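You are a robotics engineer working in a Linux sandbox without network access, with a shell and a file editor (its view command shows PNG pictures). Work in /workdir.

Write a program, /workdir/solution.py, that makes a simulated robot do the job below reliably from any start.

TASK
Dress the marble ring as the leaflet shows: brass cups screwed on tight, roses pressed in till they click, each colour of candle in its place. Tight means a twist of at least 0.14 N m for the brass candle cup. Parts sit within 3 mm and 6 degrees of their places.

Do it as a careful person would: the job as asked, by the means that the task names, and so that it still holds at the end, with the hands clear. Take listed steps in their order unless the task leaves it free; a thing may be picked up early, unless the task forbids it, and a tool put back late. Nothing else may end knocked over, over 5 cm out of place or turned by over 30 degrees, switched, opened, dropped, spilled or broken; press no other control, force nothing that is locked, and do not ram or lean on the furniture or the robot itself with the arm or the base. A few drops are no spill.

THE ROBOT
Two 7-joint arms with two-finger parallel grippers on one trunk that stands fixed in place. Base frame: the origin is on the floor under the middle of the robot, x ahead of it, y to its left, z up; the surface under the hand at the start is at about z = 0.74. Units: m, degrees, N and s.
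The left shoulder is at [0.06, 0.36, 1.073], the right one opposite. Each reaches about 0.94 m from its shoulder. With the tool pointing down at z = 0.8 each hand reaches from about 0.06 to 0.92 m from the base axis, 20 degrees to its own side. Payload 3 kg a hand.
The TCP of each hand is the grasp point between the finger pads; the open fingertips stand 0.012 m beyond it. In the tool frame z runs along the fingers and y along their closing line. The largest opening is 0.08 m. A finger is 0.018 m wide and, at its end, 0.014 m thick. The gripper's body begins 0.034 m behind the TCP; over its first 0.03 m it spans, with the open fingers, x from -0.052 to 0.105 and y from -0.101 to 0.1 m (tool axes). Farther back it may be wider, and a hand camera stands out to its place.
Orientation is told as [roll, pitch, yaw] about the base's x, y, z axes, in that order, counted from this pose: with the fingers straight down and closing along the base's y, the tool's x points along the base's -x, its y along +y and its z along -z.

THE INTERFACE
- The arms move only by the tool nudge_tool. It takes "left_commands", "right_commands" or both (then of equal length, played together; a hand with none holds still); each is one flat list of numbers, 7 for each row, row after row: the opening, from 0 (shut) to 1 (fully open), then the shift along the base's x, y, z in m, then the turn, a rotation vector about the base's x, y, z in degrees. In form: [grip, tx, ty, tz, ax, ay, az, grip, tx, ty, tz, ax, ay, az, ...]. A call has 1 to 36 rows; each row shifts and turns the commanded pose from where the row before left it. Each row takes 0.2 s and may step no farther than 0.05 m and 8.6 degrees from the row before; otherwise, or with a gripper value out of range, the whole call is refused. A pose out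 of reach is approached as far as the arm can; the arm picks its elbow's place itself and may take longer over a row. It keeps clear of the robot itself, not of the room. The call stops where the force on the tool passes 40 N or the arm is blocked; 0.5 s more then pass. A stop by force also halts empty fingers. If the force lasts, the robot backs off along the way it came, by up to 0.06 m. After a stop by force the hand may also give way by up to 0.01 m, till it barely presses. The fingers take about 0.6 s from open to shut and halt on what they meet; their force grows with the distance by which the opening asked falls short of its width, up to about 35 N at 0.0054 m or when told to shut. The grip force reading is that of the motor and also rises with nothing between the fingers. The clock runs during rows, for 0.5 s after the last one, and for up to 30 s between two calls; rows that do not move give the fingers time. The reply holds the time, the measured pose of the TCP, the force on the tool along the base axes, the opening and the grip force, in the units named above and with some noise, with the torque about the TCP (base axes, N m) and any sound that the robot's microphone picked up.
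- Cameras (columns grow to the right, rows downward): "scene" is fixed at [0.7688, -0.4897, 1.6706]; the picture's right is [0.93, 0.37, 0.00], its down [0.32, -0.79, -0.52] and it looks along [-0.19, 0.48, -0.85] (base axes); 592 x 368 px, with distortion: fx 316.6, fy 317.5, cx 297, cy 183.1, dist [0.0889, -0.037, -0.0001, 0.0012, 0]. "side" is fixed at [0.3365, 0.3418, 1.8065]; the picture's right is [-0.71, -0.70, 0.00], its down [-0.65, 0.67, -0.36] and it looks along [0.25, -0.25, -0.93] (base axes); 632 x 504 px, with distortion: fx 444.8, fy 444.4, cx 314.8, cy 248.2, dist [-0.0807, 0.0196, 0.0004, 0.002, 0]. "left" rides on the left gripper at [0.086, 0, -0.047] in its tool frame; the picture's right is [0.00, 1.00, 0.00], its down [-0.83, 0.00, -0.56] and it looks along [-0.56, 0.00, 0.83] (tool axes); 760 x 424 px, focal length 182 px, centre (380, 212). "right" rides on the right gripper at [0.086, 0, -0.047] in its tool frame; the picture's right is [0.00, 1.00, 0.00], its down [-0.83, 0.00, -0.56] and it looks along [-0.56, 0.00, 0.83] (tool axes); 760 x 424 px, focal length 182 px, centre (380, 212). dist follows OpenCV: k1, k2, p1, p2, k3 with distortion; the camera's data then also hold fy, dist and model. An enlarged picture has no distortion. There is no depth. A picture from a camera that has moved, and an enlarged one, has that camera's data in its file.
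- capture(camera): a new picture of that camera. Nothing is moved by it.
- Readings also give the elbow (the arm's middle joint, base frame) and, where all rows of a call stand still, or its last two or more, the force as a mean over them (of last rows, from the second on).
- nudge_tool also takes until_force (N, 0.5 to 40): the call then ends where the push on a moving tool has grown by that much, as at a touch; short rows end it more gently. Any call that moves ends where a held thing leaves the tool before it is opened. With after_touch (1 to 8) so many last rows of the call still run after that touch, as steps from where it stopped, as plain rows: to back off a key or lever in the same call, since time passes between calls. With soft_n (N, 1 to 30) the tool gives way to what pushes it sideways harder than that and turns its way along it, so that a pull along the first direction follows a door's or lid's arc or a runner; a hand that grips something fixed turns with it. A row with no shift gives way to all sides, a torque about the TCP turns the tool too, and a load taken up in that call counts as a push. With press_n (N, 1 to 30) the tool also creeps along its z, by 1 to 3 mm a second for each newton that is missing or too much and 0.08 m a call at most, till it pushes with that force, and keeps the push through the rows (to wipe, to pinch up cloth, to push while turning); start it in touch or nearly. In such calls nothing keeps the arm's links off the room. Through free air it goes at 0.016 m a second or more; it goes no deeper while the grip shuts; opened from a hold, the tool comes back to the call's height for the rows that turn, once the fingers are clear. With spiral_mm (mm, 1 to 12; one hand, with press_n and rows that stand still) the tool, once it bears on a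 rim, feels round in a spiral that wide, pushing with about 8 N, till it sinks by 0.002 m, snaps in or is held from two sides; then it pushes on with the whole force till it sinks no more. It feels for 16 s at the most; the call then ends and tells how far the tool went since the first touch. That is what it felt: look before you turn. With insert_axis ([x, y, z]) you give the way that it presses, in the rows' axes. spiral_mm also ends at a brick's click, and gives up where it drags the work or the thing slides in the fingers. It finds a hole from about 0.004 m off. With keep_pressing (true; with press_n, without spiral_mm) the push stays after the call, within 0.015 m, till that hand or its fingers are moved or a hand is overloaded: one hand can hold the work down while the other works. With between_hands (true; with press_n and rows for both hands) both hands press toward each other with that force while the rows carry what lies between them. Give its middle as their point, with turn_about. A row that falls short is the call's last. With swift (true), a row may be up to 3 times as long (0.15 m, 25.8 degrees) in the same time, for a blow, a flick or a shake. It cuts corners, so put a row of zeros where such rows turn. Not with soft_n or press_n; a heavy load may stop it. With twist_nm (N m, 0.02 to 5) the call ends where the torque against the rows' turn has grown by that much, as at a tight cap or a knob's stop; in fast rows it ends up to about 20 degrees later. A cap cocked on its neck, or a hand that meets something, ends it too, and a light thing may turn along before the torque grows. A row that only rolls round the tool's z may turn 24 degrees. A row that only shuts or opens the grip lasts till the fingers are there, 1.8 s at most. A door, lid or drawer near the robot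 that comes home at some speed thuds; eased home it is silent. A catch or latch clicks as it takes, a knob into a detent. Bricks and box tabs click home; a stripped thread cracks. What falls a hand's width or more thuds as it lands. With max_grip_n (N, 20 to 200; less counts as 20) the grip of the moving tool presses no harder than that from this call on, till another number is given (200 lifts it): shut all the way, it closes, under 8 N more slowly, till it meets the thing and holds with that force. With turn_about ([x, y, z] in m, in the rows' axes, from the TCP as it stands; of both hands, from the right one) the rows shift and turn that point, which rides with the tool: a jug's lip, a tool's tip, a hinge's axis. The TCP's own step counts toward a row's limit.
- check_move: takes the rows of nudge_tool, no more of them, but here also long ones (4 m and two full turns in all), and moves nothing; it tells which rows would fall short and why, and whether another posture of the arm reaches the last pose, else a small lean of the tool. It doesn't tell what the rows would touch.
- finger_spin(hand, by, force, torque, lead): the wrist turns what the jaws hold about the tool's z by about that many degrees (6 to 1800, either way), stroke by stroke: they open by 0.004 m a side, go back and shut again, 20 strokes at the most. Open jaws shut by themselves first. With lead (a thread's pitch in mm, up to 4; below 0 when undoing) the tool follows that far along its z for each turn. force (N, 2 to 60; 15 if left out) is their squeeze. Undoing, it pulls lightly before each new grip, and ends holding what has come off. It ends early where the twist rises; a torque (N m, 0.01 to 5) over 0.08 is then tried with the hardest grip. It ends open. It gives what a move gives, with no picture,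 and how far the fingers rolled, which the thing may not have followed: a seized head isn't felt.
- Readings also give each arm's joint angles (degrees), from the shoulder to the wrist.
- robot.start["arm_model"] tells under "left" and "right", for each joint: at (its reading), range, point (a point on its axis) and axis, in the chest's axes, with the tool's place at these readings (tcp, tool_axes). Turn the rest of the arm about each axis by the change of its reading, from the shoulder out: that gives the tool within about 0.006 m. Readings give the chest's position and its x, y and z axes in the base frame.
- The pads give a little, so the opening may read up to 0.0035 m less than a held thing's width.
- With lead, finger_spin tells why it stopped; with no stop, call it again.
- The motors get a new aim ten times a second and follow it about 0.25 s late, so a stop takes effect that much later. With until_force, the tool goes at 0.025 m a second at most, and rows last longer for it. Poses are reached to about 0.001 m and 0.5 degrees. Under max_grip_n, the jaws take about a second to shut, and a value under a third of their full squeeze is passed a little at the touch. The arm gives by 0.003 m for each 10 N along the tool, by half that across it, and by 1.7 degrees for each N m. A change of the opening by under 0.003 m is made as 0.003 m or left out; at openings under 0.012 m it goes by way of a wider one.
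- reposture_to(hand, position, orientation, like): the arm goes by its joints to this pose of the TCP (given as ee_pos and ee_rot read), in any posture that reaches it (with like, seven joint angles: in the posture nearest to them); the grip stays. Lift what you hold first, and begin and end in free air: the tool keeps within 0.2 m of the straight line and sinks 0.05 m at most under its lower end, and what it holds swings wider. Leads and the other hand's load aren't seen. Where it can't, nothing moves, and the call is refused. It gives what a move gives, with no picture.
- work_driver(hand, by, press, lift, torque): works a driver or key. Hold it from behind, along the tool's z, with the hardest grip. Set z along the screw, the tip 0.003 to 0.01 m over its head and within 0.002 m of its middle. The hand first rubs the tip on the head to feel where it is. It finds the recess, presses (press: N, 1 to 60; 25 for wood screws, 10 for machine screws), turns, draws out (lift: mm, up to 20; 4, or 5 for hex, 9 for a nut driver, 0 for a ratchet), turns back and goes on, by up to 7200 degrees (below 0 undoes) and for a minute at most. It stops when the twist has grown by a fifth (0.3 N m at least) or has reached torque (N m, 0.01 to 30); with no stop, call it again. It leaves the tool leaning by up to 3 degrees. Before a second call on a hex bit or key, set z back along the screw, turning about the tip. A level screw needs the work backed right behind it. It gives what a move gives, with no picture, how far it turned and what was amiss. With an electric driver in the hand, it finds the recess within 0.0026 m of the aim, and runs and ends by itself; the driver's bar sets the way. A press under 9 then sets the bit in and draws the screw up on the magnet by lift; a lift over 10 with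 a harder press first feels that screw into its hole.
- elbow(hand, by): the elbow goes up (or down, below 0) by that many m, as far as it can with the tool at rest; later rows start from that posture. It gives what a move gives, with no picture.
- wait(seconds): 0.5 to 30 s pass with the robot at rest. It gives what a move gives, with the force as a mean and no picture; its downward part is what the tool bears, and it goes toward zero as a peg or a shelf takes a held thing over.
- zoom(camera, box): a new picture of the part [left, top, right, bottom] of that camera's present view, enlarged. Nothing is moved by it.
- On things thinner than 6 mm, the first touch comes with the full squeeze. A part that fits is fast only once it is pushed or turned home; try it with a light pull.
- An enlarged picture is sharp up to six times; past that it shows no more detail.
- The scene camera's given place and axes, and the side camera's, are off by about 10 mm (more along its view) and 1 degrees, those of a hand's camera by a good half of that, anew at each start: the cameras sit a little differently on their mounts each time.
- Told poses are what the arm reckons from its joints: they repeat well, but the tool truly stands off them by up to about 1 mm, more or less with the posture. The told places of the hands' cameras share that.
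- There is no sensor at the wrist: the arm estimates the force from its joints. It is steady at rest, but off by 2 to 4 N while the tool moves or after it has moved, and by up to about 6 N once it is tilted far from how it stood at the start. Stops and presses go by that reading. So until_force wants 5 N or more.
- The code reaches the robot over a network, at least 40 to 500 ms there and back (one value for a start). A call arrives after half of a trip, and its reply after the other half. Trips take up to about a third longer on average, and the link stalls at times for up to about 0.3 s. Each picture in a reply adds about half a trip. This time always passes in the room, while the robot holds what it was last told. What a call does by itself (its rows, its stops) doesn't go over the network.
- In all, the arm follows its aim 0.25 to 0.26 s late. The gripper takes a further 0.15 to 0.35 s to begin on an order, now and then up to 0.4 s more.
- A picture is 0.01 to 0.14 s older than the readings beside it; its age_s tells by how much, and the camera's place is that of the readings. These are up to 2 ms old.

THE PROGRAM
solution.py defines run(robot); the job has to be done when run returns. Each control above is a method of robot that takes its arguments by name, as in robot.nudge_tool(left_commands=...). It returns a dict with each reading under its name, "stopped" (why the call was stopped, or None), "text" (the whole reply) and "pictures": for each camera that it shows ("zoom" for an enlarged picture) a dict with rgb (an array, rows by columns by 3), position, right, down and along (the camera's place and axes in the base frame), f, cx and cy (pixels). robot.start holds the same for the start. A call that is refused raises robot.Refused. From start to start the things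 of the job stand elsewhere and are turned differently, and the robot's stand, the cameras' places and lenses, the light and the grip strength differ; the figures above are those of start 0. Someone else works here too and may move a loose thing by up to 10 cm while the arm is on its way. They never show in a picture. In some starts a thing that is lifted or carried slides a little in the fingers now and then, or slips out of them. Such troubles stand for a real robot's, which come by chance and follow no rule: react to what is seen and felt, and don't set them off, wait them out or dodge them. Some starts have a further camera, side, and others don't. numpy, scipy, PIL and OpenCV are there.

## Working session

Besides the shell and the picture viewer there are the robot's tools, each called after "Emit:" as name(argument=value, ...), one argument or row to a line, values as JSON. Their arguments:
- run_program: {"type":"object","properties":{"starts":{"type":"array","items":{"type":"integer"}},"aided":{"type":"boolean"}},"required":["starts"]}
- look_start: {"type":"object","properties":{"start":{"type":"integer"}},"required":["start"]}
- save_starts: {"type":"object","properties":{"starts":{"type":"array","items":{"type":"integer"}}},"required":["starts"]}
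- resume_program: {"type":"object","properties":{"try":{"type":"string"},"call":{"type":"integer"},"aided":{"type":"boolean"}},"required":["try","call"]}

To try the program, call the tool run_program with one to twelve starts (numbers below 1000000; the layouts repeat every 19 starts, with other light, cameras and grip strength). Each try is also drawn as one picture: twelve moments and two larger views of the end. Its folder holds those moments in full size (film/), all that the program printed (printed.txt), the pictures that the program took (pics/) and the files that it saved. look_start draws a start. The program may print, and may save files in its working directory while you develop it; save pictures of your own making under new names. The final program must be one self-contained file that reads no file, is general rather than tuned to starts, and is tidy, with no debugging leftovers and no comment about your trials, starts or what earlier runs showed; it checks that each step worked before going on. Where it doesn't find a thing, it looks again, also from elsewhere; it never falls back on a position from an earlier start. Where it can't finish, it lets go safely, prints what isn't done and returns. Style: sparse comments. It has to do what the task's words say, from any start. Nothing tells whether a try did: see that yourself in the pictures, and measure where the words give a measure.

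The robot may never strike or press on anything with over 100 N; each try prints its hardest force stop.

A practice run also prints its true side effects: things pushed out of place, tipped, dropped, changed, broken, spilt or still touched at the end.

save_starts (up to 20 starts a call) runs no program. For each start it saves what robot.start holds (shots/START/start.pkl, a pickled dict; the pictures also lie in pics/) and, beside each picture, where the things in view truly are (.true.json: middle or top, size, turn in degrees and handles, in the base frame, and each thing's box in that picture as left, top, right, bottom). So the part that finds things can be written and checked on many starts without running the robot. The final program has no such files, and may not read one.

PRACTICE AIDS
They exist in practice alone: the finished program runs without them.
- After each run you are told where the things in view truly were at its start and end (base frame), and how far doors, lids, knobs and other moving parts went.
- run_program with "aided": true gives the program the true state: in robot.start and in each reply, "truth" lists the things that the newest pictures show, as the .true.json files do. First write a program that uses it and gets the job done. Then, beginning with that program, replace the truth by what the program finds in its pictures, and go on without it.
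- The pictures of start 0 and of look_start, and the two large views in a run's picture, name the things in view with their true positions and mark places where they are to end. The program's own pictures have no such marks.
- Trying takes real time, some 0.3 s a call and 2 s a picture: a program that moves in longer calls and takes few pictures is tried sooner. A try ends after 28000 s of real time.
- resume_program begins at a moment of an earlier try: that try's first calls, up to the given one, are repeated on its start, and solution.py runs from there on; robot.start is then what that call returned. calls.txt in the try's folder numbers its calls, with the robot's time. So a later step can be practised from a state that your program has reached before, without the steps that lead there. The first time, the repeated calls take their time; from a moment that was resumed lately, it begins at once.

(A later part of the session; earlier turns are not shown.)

```bash
cd /workdir; cat src/e_room.py
```

```text
def hand_points(width):
    """Points on the hand's skin, in the tool frame."""
    def slab(xs, ys, z):
        return [(x, y, z) for x in xs for y in ys]

    across, middle = np.linspace(-0.101, 0.101, 21), (-0.019, 0.0, 0.019)
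    points = slab((-0.022, 0.0, 0.022), across, -0.034) + slab((-0.03, 0.03), across, -0.1)
    points += slab((-0.037, -0.052), middle, -0.044) + slab((0.035, 0.05, 0.065, 0.08), middle, -0.049)
    points += slab((0.092, 0.106), middle, -0.038)
    points += [(x, y, z) for x, y, _ in 0.06 * heading(np.arange(0.0, 360.0, 20.0)) for z in (-0.09, -0.15, -0.21)]
    for outward, z in ((0.0, TIP), (0.007, TIP), (0.014, TIP), (0.02, -0.005), (0.026, -0.014)):
        points += slab((-0.009, 0.0, 0.009), (-width / 2 - outward, width / 2 + outward), z)
    return np.array(points)


class Stance(NamedTuple):
    """How awkwardly a hand stands in a pose, and how far it can turn on from there."""
    cost: float
    hand: Hand
    tcp: np.ndarray
    yaw: float
    lean: float
    span: float


def cheapest(stances):
    return min(stances, key=lambda stance: stance.cost)


class Room:
    """The heights of everything on the table, and the room that they leave a hand."""
    LAYER = 0.004

    def __init__(self, survey, ring, parts, slack, failed):
        self.cells, self.table, self.failed = survey.cells, ring.table, failed
        self.height = ndimage.grey_erosion(survey.height, max(2 * slack - 1, 1))
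        self.height = np.maximum(self.height - 0.005 * slack, np.minimum(self.height, 0.002))
        self.height[survey.near(ring.centre, RING_OUTER + 0.002)] = RING_HEIGHT - 0.006
        for turn in (-13.0, 0.0, 13.0):
            self.height[survey.near(ring.centre + RING_OUTER * heading(ring.bow + turn), 0.016)] = 0.02
        for part in parts:
            points = part.surface()
            np.maximum.at(self.height, self.index(points), points[:, 2] - ring.table)

    def index(self, points):
        cells = np.round((points[..., :2] - self.cells[0, 0, :2]) / Survey.CELL).astype(int)
        return tuple(np.moveaxis(np.clip(cells, 0, np.array(self.height.shape) - 1), -1, 0))

    @cached_property
    def distances(self):
        return Survey.CELL * np.minimum([cv2.distanceTransform(np.uint8(self.height <= z), cv2.DIST_L2, 5)
                                         for z in np.arange(0.0, 0.3, self.LAYER)], 32.0)

    def clearance(self, points):
        """The level distance from each point to the nearest thing that is as high."""
        x, y = np.moveaxis(points[..., :2] - self.cells[0, 0, :2], -1, 0) / Survey.CELL
        z = points[..., 2] - self.table
        distance = ndimage.map_coordinates(self.distances, [(z - 0.003) // self.LAYER, x, y], order=1, mode="nearest")
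        return np.where(z > 0.0015, distance, 0.0)

    def free_spot(self):
        """An open patch of the table that both hands reach."""
        away = np.abs(self.cells[..., :2] - [0.5, 0.0])
        score = np.where((away < [0.09, 0.26]).all(-1), self.distances[0] - 0.12 * away.sum(-1), -np.inf)
        return level(self.cells[np.unravel_index(score.argmax(), score.shape)], self.table)

    def stance(self, hand, tcp, lean, width, yaw=None, within=2.5, turning=False):
        """The best stance of a hand at a place: at any yaw, near a given one, or with room for turning."""
        yaws = hand.yaws(tcp, lean)
        axes = attitude(yaws, lean).swapaxes(1, 2)
        room = self.clearance(tcp + hand_points(width) @ axes).min(1)
        sight = self.clearance(tcp + np.linspace([0.0, 0.0, TIP], CAMERA_AT, 9)[2:] @ axes).min(1)
        stretch = hand.stretch(tcp, yaws, lean)
        cost = 10 * ramp(room, 0.03, 0.0) ** 2 + 0.7 * ramp(sight, 0.015, 0.0) + np.abs(yaws) / 400 + abs(lean) / 10
        cost += 3 * ramp(stretch, 0.68, REACH) + 3 * ramp(stretch, 0.33, 0.27) + 2 * ramp(hand.sign * tcp[1], 0.0, -0.4)
        cost[(room < 0.004) | (stretch > REACH) | (stretch < 0.27) | (abs(lean) > 55.0)] = np.inf
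        if yaw is not None:
            skew = np.abs(wrap(yaws - yaw))
            cost += np.where(skew > within, np.inf, skew / 15)
        for tried in self.failed:
            if tried.hand is hand and gap(tried.tcp, tcp) < 0.02:
                cost += 4 * ramp(np.hypot(yaws - tried.yaw, 2 * (lean - tried.lean)), 50.0, 0.0)
        spans = np.zeros_like(yaws)
        if turning:
            free = room >= min(0.02, 0.7 * room.max())
            for k in range(1, len(yaws)):
                spans[k] = min(spans[k - 1] + yaws[k] - yaws[k - 1], 150.0) * (free[k] and free[k - 1])
            cost += np.where(spans >= 20.0, 150.0 / (spans + 1.0), np.inf)
        best = cost.argmin()
        return Stance(cost[best], hand, tcp, yaws[best], lean, spans[best])

    def grasps(self, hand, part):
        """Stances for taking a part, with the lean at which it then stands upright, and whether the grip is proper.

        In a tight place a fallen part may be taken askew, and a fallen candle anywhere along its length."""
        kind, toward, tilt = part.kind, bearing(part.axis), part.tilt
        ways, grips = [(None, tilt)], [(kind.grip, 2.5)]
        if 1.0 < tilt < 179.0:
            ways = [(toward, tilt), (toward + 180.0, -tilt)]
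            grips += [(share * kind.height, 2.5) for share in (0.55, 0.3)] if kind in CANDLES else [(kind.middle, 40.0)]
        for (height, within), (yaw, tilt), lean in itertools.product(grips, ways, LEANS):
            tcp = part.at(height)
            tcp[2] = max(tcp[2], part.surface()[:, 2].min() + TIP + 0.003)
            options = []
            for rise in (0.0, 0.004, 0.007):
                stance = self.stance(hand, tcp + rise * UP, lean, kind.gape, yaw, within)
                options.append(stance._replace(cost=stance.cost + 500 * rise))
            yield cheapest(options), wrap(lean - tilt), height == kind.grip

    def safe_height(self, hand, goal, yaw, lean):
        """The height at which the hand and its load clear everything on the way to a pose."""
        points = hand_points(max(hand.width, hand.opening))
        floor = 0.0 if gap(goal, hand.tcp) < 0.04 else 0.075 if hand.load else 0.17
        if hand.load:
            points = np.vstack([points, hand.load.surface()[::4]])
        shares = np.linspace(0.0, 1.0, 50)
        axes = attitude(hand.yaw + shares * (yaw - hand.yaw), hand.lean + shares * (lean - hand.lean))
        offsets = points @ axes.swapaxes(1, 2)
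        swept = np.linspace(hand.tcp, goal, len(shares))[:, None] + offsets
        tops = np.maximum(ndimage.grey_dilation(self.height, 9)[self.index(swept)], floor)
        return self.table + (tops - offsets[..., 2]).max() + 0.015
```

```bash
cd /workdir; cat src/f_job.py | head -330
```

```text
class Job:
    def __init__(self, robot):
        self.robot = robot
        self.hands = [Hand(robot, "left"), Hand(robot, "right")]
        self.ring = self.survey = None
        self.stages = [[(CUP, seat) for seat in STUDS], [(ROSE, seat) for seat in HOLES]]
        self.loose = []
        self.placed, self.done = set(), set()
        self.turned = {}                # the seats where fastening has begun, with the degrees turned there
        self.failed = []
        self.views = []
        self.setbacks = self.detours = self.slack = 0

    # Moving

    def room(self, without=None, strict=False):
        parts = [part for part in self.loose + [self.ring.part(*task) for task in self.placed]
                 if without is None or np.linalg.norm(part.middle - without.middle) > 0.01]
        return Room(self.survey, self.ring, parts, 0 if strict else self.slack, self.failed)

    def safe_height(self, hand, goal, yaw, lean):
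        return self.room(strict=True).safe_height(hand, goal, yaw, lean) if self.survey else TABLE_GUESS + 0.21

    def route(self, hand, goal, yaw, lean):
        """The stops on the way up, across and down to a pose."""
        z = self.safe_height(hand, goal, yaw, lean)
        stops = [(level(hand.tcp, z), hand.yaw, hand.lean)] * 2 if hand.tcp[2] < z - 0.003 else []
        if goal[2] < z - 0.003:
            stops += [(level(goal, z), yaw, lean)] * 2
        return stops + [(goal, yaw, lean)]

    def travel(self, hand, goal, yaw, lean):
        stopped = hand.play(hand.rows(self.route(hand, goal, yaw, lean)))
        if stopped:
            raise Trouble(f"the {hand.side} hand was stopped on its way: {stopped}")

    def fly(self, hand, goal, yaw, lean=0.0):
        """Goes to a pose for looking, or as near to it as is safe."""
        goal = hand.within_reach(goal, yaw, lean)
        goal[2] = max(goal[2], self.safe_height(hand, goal, yaw, lean))
        self.travel(hand, hand.within_reach(goal, yaw, lean), yaw, lean)

    def park(self, hand):
        if np.linalg.norm(hand.tcp - hand.home) > 0.03:
            self.fly(hand, hand.home, 0.0)

    def use(self, hand):
        for other in self.hands:
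            if other is not hand:
                self.park(other)

    def hover(self, stance, offset):
        """Brings a hand to a place over a stance, once it is sure that the arm can go all the way."""
        if stance.cost == np.inf:
            self.give_slack()
            raise Trouble("there is no room for the hand")
        hand, pose = stance.hand, (stance.tcp + offset, stance.yaw, stance.lean)
        self.use(hand)
        for afresh in (False, True):
            if afresh:
                self.park(hand)
                hand.straighten(hand.home)
            if hand.reaches(self.route(hand, *pose) + [(stance.tcp, stance.yaw, stance.lean)]):
                self.travel(hand, *pose)
                return hand.settle(*pose)
        raise Trouble(f"the {hand.side} arm cannot get there")

    def give_slack(self):
        """The survey overstates sizes; where that leaves no way, it is taken less strictly."""
        self.slack = min(self.slack + 1, 4)

    # Finding things

    @property
    def aside(self):
        """After each setback the hands look from somewhat different places."""
        return 0.025 * min(self.setbacks, 1) * heading(137.5 * self.setbacks)

    def look_down(self, hand, point, yaw, back, height):
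        eye = point + self.aside - back * heading(yaw) + height * UP
        self.fly(hand, eye - attitude(yaw) @ CAMERA_AT, yaw)

    def sight(self, hand, part, search, least=0.45):
        """The pose of a part that is expected close by, or None."""
        view = hand.zoom([part.foot, part.at(part.kind.height)], part.kind.width / 2 + search + 0.006)
        pose, share = fit_outline(view, part, ON_THE_LEVEL, search)
        return pose if share > least else None

    def expect(self, hand, part, search, least=0.45):
        pose = self.sight(hand, part, search, least)
        if pose is None:
            raise Trouble(f"the {part.kind.name} is not where it was")
        return pose

    def examine(self, part, search):
        """The pose of a part that may have fallen over, as seen from three sides; or None."""
        hand = min(self.hands, key=lambda hand: hand.stretch(part.middle))
        self.use(hand)
        views = []
        for side, back in ((-0.1, 0.13), (0.0, 0.01), (0.1, 0.13)):
            self.look_down(hand, part.middle + [0.0, side, 0.0], 0.0, back, 0.23)
            views.append(hand.zoom(part.middle, part.kind.height / 2 + 0.035))
            self.views.append(hand.capture())
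        pose, share = fit_any_way(views, part, search)
        return pose if share > 0.5 else None

    def seek_ring(self, hand):
        """The ring, roughly, as seen from above it."""
        near = self.ring.centre if self.ring else np.array([0.6, 0.0, TABLE_GUESS + RING_HEIGHT])
        ring = self.ring or find_ring(hand.capture(), near, 0.3)
        for x, y in ((0.0, 0.0), (0.0, 0.0), (-0.1, 0.15), (-0.1, -0.15), (0.1, 0.15), (0.1, -0.15)):
            self.look_down(hand, ring.centre if ring else near + [x, y, 0.0], 0.0, 0.11, 0.32)
            above, ring = ring, find_ring(hand.capture(), near, 0.3)
            if above and ring and gap(above.centre, ring.centre) < 0.04:
                return ring
        raise Trouble("the ring is not seen")

    def find_ring_again(self, hand):
        self.use(hand)
        ring = self.seek_ring(hand)
        self.ring = fit_ring(hand.zoom(ring.rim, 0.015), ring, self.placed)

    def calibrate(self, hand):
        self.use(hand)
        ring = self.seek_ring(hand)
        pictures = [hand.zoom(ring.rim, 0.015).picture]
        hand.white = marble_white(hand.view(pictures[0]), ring)
        for yaw, back, side, height in ((0, 0.1, 0.13, 0.22), (0, 0.1, -0.09, 0.22), (-90, 0.07, 0.0, 0.22),
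                                        (-180, 0.07, 0.0, 0.24), (-90, 0.11, 0.0, 0.32)):
            self.look_down(hand, ring.centre + [0.0, side * hand.sign, 0.0], yaw * hand.sign, back, height)
            pictures.append(hand.zoom(ring.rim, 0.012).picture)
        hand.mount, found = fit_mount(pictures, hand.white, ring)
        hand.raise_camera(ring.centre[2] - found.centre[2])
        self.ring = Ring(level(found.centre, ring.centre[2]), found.bow)

    def gauge_height(self):
        """The pictures leave the table's height open; a light touch on the marble settles it."""
        if self.setbacks:
            self.find_ring_again(self.hands[0])
        room = self.room()
        stance = cheapest(room.stance(hand, self.ring.seat(seat) + TIP * UP, 0.0, 0.0)
                          for hand in self.hands for seat in HOLES)
        hand = stance.hand
        hand.width = 0.0
        self.hover(stance, 0.03 * UP)
        touched = hand.touch(stance.tcp - 0.02 * UP)
        rise = hand.tcp[2] - stance.tcp[2] - 0.0003
        hand.go(hand.tcp + 0.05 * UP)
        if not touched:
            raise Trouble("the ring's top was not felt")
        for each in self.hands:
            each.raise_camera(rise)
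        for point in (self.ring.centre, *(part.foot for part in self.loose)):
            point[2] += rise

    def study_leaflet(self):
        foot = level(self.ring.centre + [0.19, 0.0, 0.0], self.ring.table)
        for (x, y), hand in itertools.product(((-0.02, 0.05), (-0.1, 0.15)), self.hands[::-1]):
            self.use(hand)
            self.fly(hand, self.ring.centre + self.aside + [x, y * hand.sign, 0.28], 0.0, -15.0)
            for side in (-0.1, 0.1):
                corners = [foot + [0.05, side + reach, 0.09] for reach in (-0.22, 0.22)]
                seats = read_leaflet(hand.zoom(corners, 0.05), foot)
                if seats:
                    self.stages.append(list(seats.items()))
                    return
        raise Trouble("the leaflet's plan cannot be read")

    def take_survey(self):
        """Maps the table. A part that is not where an earlier survey found it gets a closer look."""
        self.views = []
        for hand in self.hands:
            self.use(hand)
            hand.width = MAX_OPENING
            for x, y, yaw in ((-0.25, 0.42, 0), (-0.25, 0.12, 0), (-0.03, 0.14, 0), (0.1, 0.14, -180),
                              (0.1, 0.42, -180), (-0.03, 0.42, 0)):
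                self.fly(hand, self.ring.centre + self.aside + [x, y * hand.sign, 0.266], yaw * hand.sign)
                self.views.append(hand.capture())
        seated, count = [self.ring.part(*task) for task in self.placed], len(self.views)
        survey = Survey(self.views, self.ring, seated)
        before = self.loose if self.survey else [part for part in survey.parts if part.tilt < 1.0]
        self.survey, self.loose = survey, list(survey.parts)
        for k, part in enumerate(survey.parts):
            same = [old for old in before if old.kind is part.kind and gap(old.middle, part.middle) < 0.006]
            self.loose[k] = same[0] if same else self.examine(part, 0.005) or part
        if len(self.views) > count:
            self.survey = Survey(self.views, self.ring, seated)
        for part in self.loose:
            fallen = {task for task in self.placed if task[0] is part.kind and part.kind in CANDLES}
            self.placed, self.done = self.placed - fallen, self.done - fallen

    # Handling

    def approach(self, stance, part):
        """Brings the open fingers round a part, looking at it three times on the way down."""
        hand, offset = stance.hand, stance.tcp - part.foot
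        hand.width = part.kind.gape
        self.failed.append(stance)
        self.hover(stance, 0.09 * UP)
        part = self.expect(hand, part, 0.01)
        for z, least in ((part.surface()[:, 2].max() + 0.019, 0.4), (stance.tcp[2], 0.3)):
            if hand.go(level(part.foot + offset, z), step=0.005, until_force=8):
                raise Trouble(f"something is in the way of the {part.kind.name}")
            part = self.expect(hand, part, 0.005, least)
        hand.settle(part.foot + offset, stance.yaw, stance.lean)
        self.failed.pop()
        return part

    def pick(self, stance, part):
        hand, kind = stance.hand, part.kind
        try:
            seen = self.approach(stance, part)
        finally:
            self.loose.remove(part)
        hand.grip(0.0)
        if abs(hand.opening - kind.width) > 0.004:
            raise Trouble(f"the {kind.name} was not gripped")
        hand.load = seen.into_frame(hand.tcp, hand.axes)
        hand.load.foot[1] = hand.load.axis[1] = 0.0
        hand.load.axis /= np.linalg.norm(hand.load.axis)
        if hand.go(hand.tcp + (part.buried + 0.015) * UP, step=0.012) or not hand.holds():
            raise Trouble(f"the {kind.name} did not come up")

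    def check_load(self, hand):
        """Sees whether the held part has slid or swivelled."""
        guess = hand.load.out_of_frame(hand.tcp, hand.axes)
        kind, closing = guess.kind, hand.axes[:, 1]
        view = hand.zoom([guess.foot, guess.at(kind.height)], kind.width / 2 + 0.015)
        fits = []
        for swivel in (0.0, 0.12, -0.12, 0.25, -0.25, 0.45, -0.45):
            start = guess.moved(0.0, swivel * closing)
            fits.append(fit_outline(view, start, in_the_grip(start, closing), 0.01))
            if fits[0][1] > 0.6 or kind is ROSE:
                break
        pose, share = max(fits, key=lambda fit: fit[1])
        if share < 0.35 or abs(hand.opening - kind.width) > 0.004:
            raise Trouble(f"the {kind.name} does not sit well in the hand")
        if kind not in CANDLES and np.linalg.norm(pose.axis - guess.axis) < 0.16:
            slid = np.linalg.norm(view.project(pose.middle) - view.project(guess.middle)) / view.scale(guess.middle)
            pose = Pose.around(kind, pose.middle, guess.axis) if slid > 0.002 else guess
        hand.load = pose.into_frame(hand.tcp, hand.axes)

    def let_go(self, hand, kind):
        for _ in range(2):
            if hand.force[2] > 7.0:
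                hand.go(hand.tcp + 0.0002 * min(hand.force[2], 15.0) * UP)
        hand.grip(max(kind.gape, hand.width))
        hand.load = None
        hand.go(hand.tcp + 0.055 * UP, step=0.02)

    def set_down(self, hand):
        """Puts the held part on a free patch of the table, as near upright as it will stay and there is room for."""
        load, kind, room = hand.load, hand.load.kind, self.room()
        spot = room.free_spot()
        handy = cheapest(room.stance(each, spot + 0.02 * UP, LEANS[-1], kind.gape) for each in self.hands).yaw
        tilts = (0, 90, -90) if kind in CANDLES else range(-180, 180, 5)
        for tilt in sorted(tilts, key=lambda tilt: abs(abs(tilt) - (ROSE_LYING if kind is ROSE else 0))):
            lean = wrap(load.upright_lean + tilt)
            tcp = spot - (load.surface() @ attitude(0.0, lean)[2]).min() * UP
            stance = room.stance(hand, tcp, lean, kind.gape, handy + 180.0 * (tilt < 0) if tilt else None, 180.0)
            if stance.cost < np.inf:
                break
        self.failed.append(stance)
        self.hover(stance, 0.025 * UP)
        self.failed.pop()
        hand.touch(stance.tcp - 0.008 * UP)
        part = load.out_of_frame(hand.tcp, hand.axes)
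        self.let_go(hand, kind)
        return part

    def aim(self, hand, kind, seat):
        """The middle of a seat, on the level of the ring's top, as seen from close by; or None."""
        expected = self.ring.seat(seat)
        if kind is ROSE:
            return find_hole(hand.zoom(expected, 0.022), expected, 0.01)
        pose = self.sight(hand, Pose(STUD if kind is CUP else CUP, expected), 0.01)
        return pose and pose.foot

    def seat_stance(self, room, hand, kind, seat, lean):
        return room.stance(hand, self.ring.seat(seat) + (kind.rest + kind.grip) * UP, lean, kind.gape)

    def insert(self, hand, seat):
        """Lowers the held part into its seat and lets go of it."""
        kind, snaps = hand.load.kind, hand.snaps
        for _ in range(5):
            stance = self.seat_stance(self.room(), hand, kind, seat, hand.load.upright_lean)
            self.failed.append(stance)
            out_of_sight_line = 0.0006 * max(stance.lean, 0.0) * heading(stance.yaw)
            self.hover(stance, (kind.entry - kind.rest + 0.045) * UP + out_of_sight_line)
            target = self.aim(hand, kind, seat)
            if target is None:
                self.find_ring_again(hand)
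                continue
            self.check_load(hand)
            lean = hand.load.upright_lean
            if abs(lean - stance.lean) > 8.0:
                self.failed.pop()
                continue
            home = target + kind.rest * UP - attitude(stance.yaw, lean) @ hand.load.foot
            above = home + (kind.entry - kind.rest + 0.005) * UP
            if hand.go(above, stance.yaw, lean, step=0.02):
                raise Trouble(f"the {kind.name} was lost over the ring")
            hand.settle(above, stance.yaw, lean)
            hand.go(home - 0.006 * UP, step=0.002, until_force=6)
            seated = home[2] + (0.008 if kind in CANDLES else 0.003)
            if hand.holds() and (kind is CUP or hand.tcp[2] > seated):
                hand.play([STILL] * 5, press_n=8, spiral_mm=4, insert_axis=[0.0, 0.0, -1.0])
            if not hand.holds():
                raise Trouble(f"the {kind.name} was lost over the ring")
            if hand.tcp[2] < seated:
                self.failed.pop()
                self.detours = self.slack = 0
                if kind is ROSE and hand.snaps > snaps:
                    self.done.add((kind, seat))
                return self.let_go(hand, kind)
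            hand.go(hand.tcp + 0.02 * UP, step=0.01)
        raise Trouble(f"the {kind.name} does not go into its seat")

    # Fastening

    def stroke(self, stance, way):
        """Turns the cup on (way 1) or back (-1) by one stroke; returns the degrees, and whether it resisted."""
        hand = stance.hand
        begin, end = (stance.yaw, stance.yaw - stance.span)[::way]
        if way * (hand.yaw - end) < min(stance.span, 60.0) - 1.0:
            hand.play(hand.rolls(begin))
        reply = hand.take(self.robot.finger_spin(hand=hand.side, by=hand.yaw - end, force=20, torque=0.25, lead=way))
        hand.width = CUP.gape
```

```bash
cd /workdir; cat src/f_job.py | tail -n +331
```

```text
        return abs(reply["fingers rolled"]), "twist" in (reply["stopped"] or "")

    def screw(self, seat):
        """Turns a cup until it twice in a row resists the set torque without giving."""
        cup = self.ring.part(CUP, seat).moved(CUP.rest * UP)
        room = self.room(cup)
        stance = cheapest(room.stance(hand, cup.at(CUP.grip), 0.0, CUP.gape, turning=True) for hand in self.hands)
        self.approach(stance, cup)
        turned, firm = self.turned.setdefault(seat, 0.0), 0
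        while firm < 2 and self.turned[seat] < turned + 1800:
            rolled, resisted = self.stroke(stance, 1)
            firm = firm + 1 if resisted and rolled < 25 else 0
            self.turned[seat] += max(rolled, 10)
        cocked = self.turned[seat] < 600
        while cocked and self.turned[seat] > -90:
            self.turned[seat] -= max(self.stroke(stance, -1)[0], 30)
        self.let_go(stance.hand, CUP)
        if firm < 2 or cocked:
            del self.turned[seat]
            raise Trouble("the cup does not screw home")
        self.done.add((CUP, seat))
        self.find_ring_again(stance.hand)

    def press(self, seat):
        """Presses a rose with the shut fingers until it clicks."""
        rose, offset = self.ring.part(ROSE, seat), (ROSE.height + TIP) * UP
        room = self.room(rose)
        stance = cheapest(room.stance(hand, rose.foot + offset, 0.0, 0.0) for hand in self.hands)
        hand, snaps = stance.hand, stance.hand.snaps
        hand.width = 0.0
        self.failed.append(stance)
        self.hover(stance, 0.04 * UP)
        home = self.expect(hand, rose, 0.008).foot + offset
        hand.settle(home + 0.012 * UP, stance.yaw, 0.0)
        hand.play([STILL] * 15, press_n=10)
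        if abs(hand.tcp[2] - home[2]) < 0.005:
            self.turned[seat] = 0.0
            for force in (20, 26, 30):
                if hand.snaps == snaps:
                    hand.play([STILL] * 10, press_n=force)
        hand.go(home + 0.04 * UP, step=0.02)
        if hand.snaps == snaps:
            raise Trouble("the rose did not click")
        self.failed.pop()
        self.done.add((ROSE, seat))

    def inspect_candles(self):
        """Sees from above that each candle set so far stands in its cup."""
        hand = min(self.hands, key=lambda hand: gap(hand.tcp, self.ring.centre))
        self.use(hand)
        unseen = [task for task in self.placed if task[0] in CANDLES]
        for side, back in ((0.0, 0.16), (0.12, 0.16), (-0.12, 0.16), (0.0, 0.26)):
            self.look_down(hand, self.ring.centre + [0.0, side, 0.0], 0.0, back, 0.32)
            unseen = [task for task in unseen if not self.sight(hand, self.ring.part(*task), 0.004)]
            if not unseen:
                self.done |= self.placed
                return
        raise Trouble(f"the {unseen[0][0].name} is not seen in its cup")

    # The order of the work

    def plan(self, tasks):
        """Shares out the loose parts among the seats; returns the easiest move as (stance, part, seat), or None.

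        A move without a seat sets the part down where it is easier to take."""
        parts = [part for part in self.loose if any(part.kind is kind for kind, _ in tasks)]
        if not parts:
            raise Trouble(f"no loose {tasks[0][0].name} is seen")
        room = self.room()

        @cache
        def seat_cost(hand, kind, seat, lean):
            return self.seat_stance(room, hand, kind, seat, lean).cost

        costs, moves = np.full((len(parts), len(tasks)), 1e3), {}
        for i, part in enumerate(parts):
            around = self.room(part)
            grasps = [grasp for hand in self.hands for grasp in around.grasps(hand, part)]
            for (j, (kind, seat)), (stance, lean, proper) in itertools.product(enumerate(tasks), grasps):
                if kind is not part.kind or stance.cost == np.inf:
                    continue
                direct = seat_cost(stance.hand, kind, seat, 1.12 * lean) if proper else np.inf
                detour = min(seat_cost(hand, kind, seat, lean) for hand in self.hands for lean in LEANS[:4])
                detour += 8.0 + 5.0 * self.detours + (abs(lean) / 5 if proper else 25.0 + abs(stance.lean) / 5)
                for cost, goal in ((direct, seat), (detour, None)):
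                    if stance.cost + cost < costs[i, j]:
                        costs[i, j], moves[i, j] = stance.cost + cost, (stance, part, goal)
        pairs = [pair for pair in zip(*linear_sum_assignment(costs)) if pair in moves]
        on_the_ring = [gap(part.middle, self.ring.centre) < RING_OUTER + 0.01 for part in parts]
        return moves[min(pairs, key=lambda pair: costs[pair] - 100 * on_the_ring[pair[0]])] if pairs else None

    def fetch(self, tasks):
        for _ in range(5):
            if move := self.plan(tasks):
                break
            self.give_slack()
        else:
            raise Trouble(f"no {tasks[0][0].name} can be reached")
        stance, part, seat = move
        self.pick(stance, part)
        if seat is not None:
            try:
                return self.insert(stance.hand, seat)
            finally:
                self.placed.add((part.kind, seat))      # a part that slipped out may be in its seat, too
        self.detours += 1
        seen = self.examine(self.set_down(stance.hand), 0.035)
        if seen is None:
            raise Trouble(f"the {part.kind.name} did not stay where it was put")
        self.loose.append(seen)

    def step(self, tasks):
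        kind, seat = next((task for task in tasks if task in self.placed), (None, None))
        if kind is CUP:
            self.screw(seat)
        elif kind is ROSE:
            self.press(seat)
        elif kind:
            self.inspect_candles()
        else:
            self.fetch(tasks)

    def empty_hands(self):
        for hand in self.hands:
            if hand.holds():
                self.set_down(hand)
            elif hand.width == 0.0 and hand.opening > 0.003:
                hand.grip(min(hand.opening + 0.017, MAX_OPENING))
            hand.load = None

    def recover(self):
        self.empty_hands()
        self.placed = {(kind, seat) for kind, seat in self.placed
                       if kind in CANDLES or seat in self.turned or (kind, seat) in self.done}
        self.find_ring_again(self.hands[self.setbacks % 2])
        self.take_survey()

    def attempt(self, action, *arguments):
        try:
            action(*arguments)
            return True
        except (Trouble, self.robot.Refused) as trouble:
            print(f"Setback: {trouble}.")
            self.setbacks += 1
            return False

    def persist(self, action, *arguments):
        return any(self.attempt(action, *arguments) for _ in range(4))

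    def next_tasks(self):
        """What is left of the first stage that is not finished."""
        return next(filter(None, ([task for task in stage if task not in self.done] for stage in self.stages)), [])

    def dress(self):
        if not (all(self.persist(self.calibrate, hand) for hand in self.hands)
                and all(self.persist(action) for action in (self.study_leaflet, self.take_survey, self.gauge_height))):
            return
        for _ in range(70):
            if not self.next_tasks() or self.setbacks > 16:
                return
            if not (self.attempt(self.step, self.next_tasks()) or self.persist(self.recover)):
                return

    def finish(self):
        self.persist(self.empty_hands)
        for hand in self.hands:
            self.persist(self.park, hand)
        for kind, count in ((CUP, len(STUDS)), (ROSE, len(HOLES)), *((kind, 1) for kind in CANDLES)):
            missing = count - sum(task[0] is kind for task in self.done)
            if missing:
                print(f"Not done: {missing} x {kind.name}.")
        if not self.next_tasks():
            print("The ring is dressed.")


def run(robot):
    job = Job(robot)
    try:
        job.dress()
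    finally:
        job.finish()
```

```bash
cd /workdir; cat src/c_survey.py src/d_shapes.py
```

```text
def bare_table(view):
    """The pixels that show nothing but the table's wood."""
    red, blue, bright = np.moveaxis(view.chroma, -1, 0)
    hue = cv2.GaussianBlur(red + 0.33 * blue, (0, 0), 1.0)
    likely = (np.abs(blue + 0.27) < 0.12) & (np.abs(hue - 0.025) < 0.06)
    if likely.mean() < 0.02:
        return np.zeros_like(red)
    wood = ((np.abs(hue - np.median(hue[likely])) < 0.04) & (np.abs(blue - np.median(blue[likely]) + 0.04) < 0.12)
            & (bright > 0.3 * np.median(bright[likely])))
    return cv2.erode(wood.astype(np.float32), np.ones((3, 3)))


class Survey:
    """What stands on the table: the space that no picture shows to be empty, and its colours."""
    CELL = 0.004
    LEVELS = np.array([0.008, 0.015, 0.022, 0.03, 0.04, 0.05, 0.062, 0.075, 0.09, 0.105, 0.12, 0.14, 0.17, 0.2, 0.24])

    def __init__(self, views, ring, placed):
        x, y = np.meshgrid(np.arange(0.16, 1.04, self.CELL), np.arange(-0.8, 0.8, self.CELL), indexing="ij")
        self.cells = np.stack([x, y, np.full_like(x, ring.table)], -1).astype(np.float32)
        votes = np.zeros((len(self.LEVELS), *x.shape, 2 + len(TINTS)), np.float32)
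        for view in views:
            wood = bare_table(view)
            layers = np.dstack([wood, np.ones_like(wood)] + [tint(view.chroma, name) for name in TINTS])
            halves = [np.ascontiguousarray(half, np.float32) for half in (layers[..., :4], layers[..., 4:])]
            weight = ramp(np.linalg.norm(self.cells - view.eye, axis=-1), 0.8, 0.55)
            for k, height in enumerate(self.LEVELS):
                uv = view.project(self.cells + height * UP)
                votes[k] += weight[..., None] * np.dstack([sample(half, uv, 0.0) for half in halves])
        empty, looks, *colours = np.moveaxis(votes, -1, 0)
        self.height, wide = self.heights(empty < 1.2)
        known = wide | self.near(ring.centre + RING_OUTER * heading(ring.bow), 0.022) | ~self.near(ring.centre, 0.66)
        for part in placed:
            known |= self.near(part.foot, part.kind.width / 2 + 0.005)
        self.parts = [part for name, count in zip(TINTS, colours)
                      for part in self.find_parts(name, (count > 0.5 * looks) & (count > 2.0) & (empty < 2.3) & ~known)]
        self.height[self.near(ring.centre, RING_OUTER + 0.016) & ~wide] = 0.0
        self.height[np.logical_and.accumulate(wide) & (x < ring.centre[0] - 0.1)] = 0.002       # off the near edge
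        for part in self.parts:
            if part.buried:
                close = self.near(part.foot, 0.075) & ~wide
                self.height[close] = np.minimum(self.height[close], BLOCK_HEIGHT + 0.004)
                continue
            for height in np.linspace(0.0, part.kind.height, 6):
                self.height[self.near(part.at(height), part.kind.width / 2 + 0.012) & ~wide] = 0.0

    def near(self, point, radius):
        return np.hypot(self.cells[..., 0] - point[0], self.cells[..., 1] - point[1]) < radius

    def heights(self, solid):
        """Heights of what rests on the table, less the peaks that no view cuts off. A leaflet leans back."""
        wide = ndimage.binary_dilation(ndimage.binary_opening(solid[0], np.ones((20, 20))), iterations=2) & solid[0]
        height = np.zeros(solid.shape[1:])
        resting = solid[0] & ~wide
        for top, layer in zip(self.LEVELS, solid):
            resting = layer & (ndimage.binary_dilation(resting, iterations=2) if top < 0.1 else resting)
            height[resting] = top + 0.005
        height = np.maximum(ndimage.grey_opening(height, 5), height - 0.02 * ramp(height, 0.02, 0.07))
        rows = np.arange(len(wide))[:, None]
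        depth = self.CELL * (rows - np.maximum.accumulate(np.where(wide, 0, rows)))
        return np.where(wide, np.minimum(depth / np.tan(0.85 * LEAFLET_LEAN), 0.27), height), wide

    def find_parts(self, name, coloured):
        labels, _ = ndimage.label(coloured)
        for label, box in enumerate(ndimage.find_objects(labels), 1):
            k, i, j = np.nonzero(labels[box] == label)
            if len(k) < 40:
                continue
            heights = self.LEVELS[k + box[0].start]
            points = self.cells[i + box[1].start, j + box[2].start] + heights[:, None] * UP
            middle, floor = points.mean(0), level(points.mean(0), self.cells[0, 0, 2])
            spreads, axes = np.linalg.eigh(np.cov(points.T))
            _, width, length = np.sqrt(12 * np.abs(spreads))
            for kind in (CUP, ROSE, *CANDLES):
                if kind.tint != name or width > kind.width + 0.012 or (name == "gold" and (length > 0.05) != (kind in CANDLES)):
                    continue
                if kind not in CANDLES:
                    yield Pose(kind, floor) if heights.min() < 0.018 else Pose.around(kind, middle, UP)
                elif abs(axes[2, 2]) < 0.9:
                    yield Pose.around(kind, middle, axes[:, 2])
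                elif heights.min() > 0.018:
                    yield Pose(kind, floor + BLOCK_FLOOR * UP, UP, BLOCK_HEIGHT - BLOCK_FLOOR - 0.002)
                else:
                    yield Pose(kind, floor)


class Pose:
    """A part's foot and axis. The lowest buried metres of it are out of sight."""

    def __init__(self, kind, foot, axis=UP, buried=0.0):
        self.kind, self.foot, self.axis, self.buried = kind, np.array(foot, float), np.array(axis, float), buried

    @classmethod
    def around(cls, kind, middle, axis):
        return cls(kind, middle - kind.middle * axis, axis)

    def at(self, height):
        return self.foot + height * self.axis

    @property
    def middle(self):
        return self.at(self.kind.middle)

    @property
    def tilt(self):
        return float(np.degrees(np.arccos(np.clip(self.axis[2], -1.0, 1.0))))

    @property
    def upright_lean(self):
        """For a pose in the tool frame: the tool's lean at which the part stands upright."""
        return float(np.degrees(np.arctan2(self.axis[0], -self.axis[2])))

    def moved(self, shift, turn=(0.0, 0.0, 0.0)):
        """Shifted, and turned about the place where it is gripped."""
        axis = Rotation.from_rotvec(turn).apply(self.axis)
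        return Pose(self.kind, self.at(self.kind.grip) + shift - self.kind.grip * axis, axis, self.buried)

    def into_frame(self, origin, axes):
        return Pose(self.kind, (self.foot - origin) @ axes, self.axis @ axes)

    def out_of_frame(self, origin, axes):
        return Pose(self.kind, origin + axes @ self.foot, axes @ self.axis)

    def circles(self, profile):
        side = np.cross(self.axis, UP if abs(self.axis[2]) < 0.5 else heading(0.0))
        side /= np.linalg.norm(side)
        circle = heading(np.arange(0.0, 360.0, 10.0))[:, :2] @ np.array([side, np.cross(self.axis, side)])
        return np.concatenate([self.at(max(height, self.buried)) + radius * circle for height, radius in profile])

    def surface(self):
        """Points all over the part, with its stem or wick."""
        heights, radii = np.array(self.kind.profile).T
        steps = np.linspace(0.0, self.kind.height, int(self.kind.height / 0.004))
        return self.circles(zip(steps, np.interp(steps + 0.001, heights, radii, left=0.003)))

    def outline(self, view, count=90):
        """Points of the part that lie on its outline in a view, and the outline's normals in the picture."""
        points = self.circles(self.kind.profile)
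        uv = view.project(points)
        corners = cv2.convexHull(uv.astype(np.float32), returnPoints=False)[:, 0]
        loop = np.append(corners, corners[0])
        edges = np.diff(uv[loop], axis=0)
        lengths = np.hypot(*edges.T)
        reached = np.append(0.0, np.cumsum(lengths))
        stations = np.linspace(0.0, reached[-1], count, endpoint=False)
        rim = np.stack([np.interp(stations, reached, coordinate) for coordinate in points[loop].T], -1)
        edge = np.searchsorted(reached, stations, "right") - 1
        normals = edges[edge, ::-1] * [1.0, -1.0] / lengths[edge, None]
        return rim, normals * np.sign(np.sum(normals * (view.project(rim) - uv.mean(0))))


# A freedom is a likely shift and turn of a part, in six numbers.
ON_THE_LEVEL = 0.005 * np.eye(6)[:2]
ANY_WAY = np.diag([0.005, 0.005, 0.005, 0.2, 0.2, 0.2])


def in_the_grip(pose, closing):
    """The ways that a part can slide and swivel between the pads. A rose's round outline shows no swivel."""
    across, none = np.cross(closing, pose.axis), np.zeros(3)
    slides = [[*0.001 * across, *none], [*0.004 * pose.axis, *none], [*0.0003 * closing, *none]]
    return np.array(slides if pose.kind is ROSE else slides + [[*none, *0.03 * closing]])


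def slide_outline(views, pose, freedoms, search, step):
    """The shift of a part that best lays its outline round its colour, and the contrast across the outline there."""
    sizes = np.linalg.norm(freedoms[:, :3], axis=1)
    steps = np.arange(-search, search + 1e-6, step)
    grid = np.stack(np.meshgrid(*[steps] * len(freedoms)), -1).reshape(-1, len(freedoms)) / sizes
    shifts = grid @ freedoms[:, :3]
    contrast = 0.0
    for view in views:
        rim, normals = pose.outline(view, 48)
        scale = view.scale(pose.middle)
        mask = view.mask(pose.kind.tint, 0.7 * step * scale)
        uv = view.project(rim + shifts[:, None])
        band = 1.2 * step * scale * normals
        contrast += (sample(mask, uv - band, 0.0) - sample(mask, uv + band, 0.0)).mean(1) / len(views)
    best = (contrast - 0.003 * np.sum(grid ** 2, 1)).argmax()
    return pose.moved(shifts[best]), contrast[best]


def find_edges(view, pose, reach):
    """Outline points near a clear edge of the part's colour, their normals, and that edge's pixels."""
    rim, normals = pose.outline(view)
    uv, scale = view.project(rim), view.scale(pose.middle)
    inside = uv - 0.002 * scale * normals
    tinted = sample(view.mask(pose.kind.tint, 1), inside, 0.0) > 0.5
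    if not tinted.any():
        return rim[:0], normals[:0], uv[:0]
    colour = np.median(sample(view.chroma, inside, 0.0)[tinted, :2], axis=0)
    offsets = np.linspace(-reach, reach, 41) * scale
    profile = sample(view.linear, uv[:, None] + offsets[:, None] * normals[:, None], 0.0)
    inner, outer = profile[:, :10].mean(1), profile[:, -10:].mean(1)
    step = (inner - outer)[:, None]
    share = np.sum((profile - outer[:, None]) * step, -1) / (np.sum(step ** 2, -1) + 1.0)
    edge = offsets[np.cumsum(share - 0.5, axis=1).argmax(1)] + reach * scale / 40
    towards = colour - chroma_of(outer)
    clear = np.sum((chroma_of(inner) - chroma_of(outer)) * towards, -1) > 0.2 * (np.sum(towards ** 2, -1) + 0.03)
    return rim[clear], normals[clear], (uv + edge[:, None] * normals)[clear]


def refine_outline(views, pose, freedoms, reaches=(0.003, 0.002, 0.0012, 0.001)):
    """The pose that puts a part's outline on its colour's edges, and the share of the outline that fits."""
    state = np.zeros(len(freedoms))
    for reach in reaches:
        now = pose.moved(*np.split(state @ freedoms, 2))
        edges = [(view, *find_edges(view, now, reach)) for view in views]
        pivot = now.at(pose.kind.grip)

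        def residuals(x):
            shift, turn = np.split(x @ freedoms, 2)
            misses = [np.sum((view.project(rim + shift + np.cross(turn, rim - pivot)) - pixels) * normals, axis=1)
                      / (0.0004 * view.scale(pivot)) for view, rim, normals, pixels in edges]
            return np.concatenate([state + x, *misses])

        fit = least_squares(residuals, np.zeros_like(state), loss="soft_l1", max_nfev=20)
        state = state + fit.x
    fitting = np.sum(np.abs(fit.fun[len(state):]) < 1.5)
    return pose.moved(*np.split(state @ freedoms, 2)), fitting / (90 * len(views))


def fit_outline(view, pose, freedoms, search):
    """A part near a pose, searched for along the first two freedoms, and the share of its outline that fits."""
    pose, contrast = slide_outline([view], pose, freedoms[:2], search, 0.001)
    return refine_outline([view], pose, freedoms) if contrast > 0.15 else (pose, 0.0)


def right_way_up(views, pose):
    """From -1 to 1: how well the pictures bear out that a part's top is patterned and its foot is plain."""
    ends = [height for height, radius in pose.kind.profile if radius > 0.45 * pose.kind.width]
    votes, weights = [], []
    for view, (height, sign) in itertools.product(views, ((ends[0], -1.0), (ends[-1], 1.0))):
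        sight = view.eye - pose.middle
        face = pose.circles([(height, radius) for radius in np.arange(0.007, 0.0131, 0.0005)])
        shade = np.log(sample(view.chroma, view.project(face), 0.0)[:, 2] + 6.0).reshape(-1, 36)
        votes.append(sign * (2.0 * ramp(np.median(shade.std(0)), 0.03, 0.09) - 1.0))
        weights.append(ramp(sign * pose.axis @ sight / np.linalg.norm(sight), 0.2, 0.7))
    return np.dot(votes, weights) / (sum(weights) + 0.2)


def fit_any_way(views, guess, search):
    """The pose of a part that may stand, lie or lean, and the share of its outline that fits."""
    kind = guess.kind
    guess, _ = slide_outline(views, guess, ANY_WAY[:3], search, 0.005)
    count = int(100 * (kind.height / 0.03) ** 2)
    rise = np.linspace(-1.0, 1.0, count)[:, None]
    axes = rise * UP + np.sqrt(1.0 - rise ** 2) * heading(137.508 * np.arange(count))
    poses = [Pose.around(kind, guess.middle, axis) for axis in axes
             if kind not in CANDLES or abs(axis @ guess.axis) > 0.96]

    def merit(fit):
        return fit[1] + (0.0 if kind in CANDLES else 0.15 * right_way_up(views, fit[0]))

    tries = sorted((slide_outline(views, pose, ANY_WAY[:3], 0.015, 0.003) for pose in [guess] + poses), key=merit)
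    pose, share = max((refine_outline(views, pose, ANY_WAY, (0.005, 0.003, 0.002, 0.0012, 0.001))
                       for pose, _ in tries[-12:]), key=merit)
    if abs(pose.axis[2]) > 0.987:
        axis = np.sign(pose.axis[2]) * UP
        pose = Pose(kind, pose.at(kind.grip) - kind.grip * axis, axis, pose.buried)
    return pose, share


def read_leaflet(view, foot):
    """Each candle colour's seat, from the leaflet's plan: four dots in a square, and the bow beside them."""
    cell = 0.0006
    across, up = np.meshgrid(np.arange(-0.4, 0.3, cell), np.arange(-0.08, 0.28, cell))
    slope = np.cos(LEAFLET_LEAN) * UP + np.sin(LEAFLET_LEAN) * heading(0.0)
    sheet = sample(view.chroma, view.project(foot + across[..., None] * heading(-90.0) + up[..., None] * slope), 0.0)

    def spots(name):
        contours, _ = cv2.findContours(np.uint8(tint(sheet, name) > 0.5), cv2.RETR_EXTERNAL, cv2.CHAIN_APPROX_NONE)
        boxes = [cv2.minAreaRect(contour) for contour in contours if 40 < cv2.contourArea(contour) < 900]
        return [(complex(*middle), max(size) / min(size)) for middle, size, _ in boxes]

    dots = [[at for at, aspect in spots(candle.tint) if aspect < 1.7] for candle in CANDLES]
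    bows = [at for at, aspect in spots("red") if aspect > 2.0]
    for *square, bow in itertools.product(*dots, bows):
        middle = sum(square) / 4
        if abs(bow - middle) * cell < 0.02:
            continue
        spokes = (np.array(square) - middle) / (bow - middle)
        seats = np.round(np.angle(spokes) / (np.pi / 4)).astype(int) % 8
        drawn = SEAT_RADIUS / (RING_OUTER + 0.007) * np.exp(1j * np.pi / 4 * seats)
        if sorted(seats) == list(STUDS) and np.abs(spokes - drawn).max() < 0.14:
            return dict(zip(CANDLES, seats.tolist()))
    return None
```

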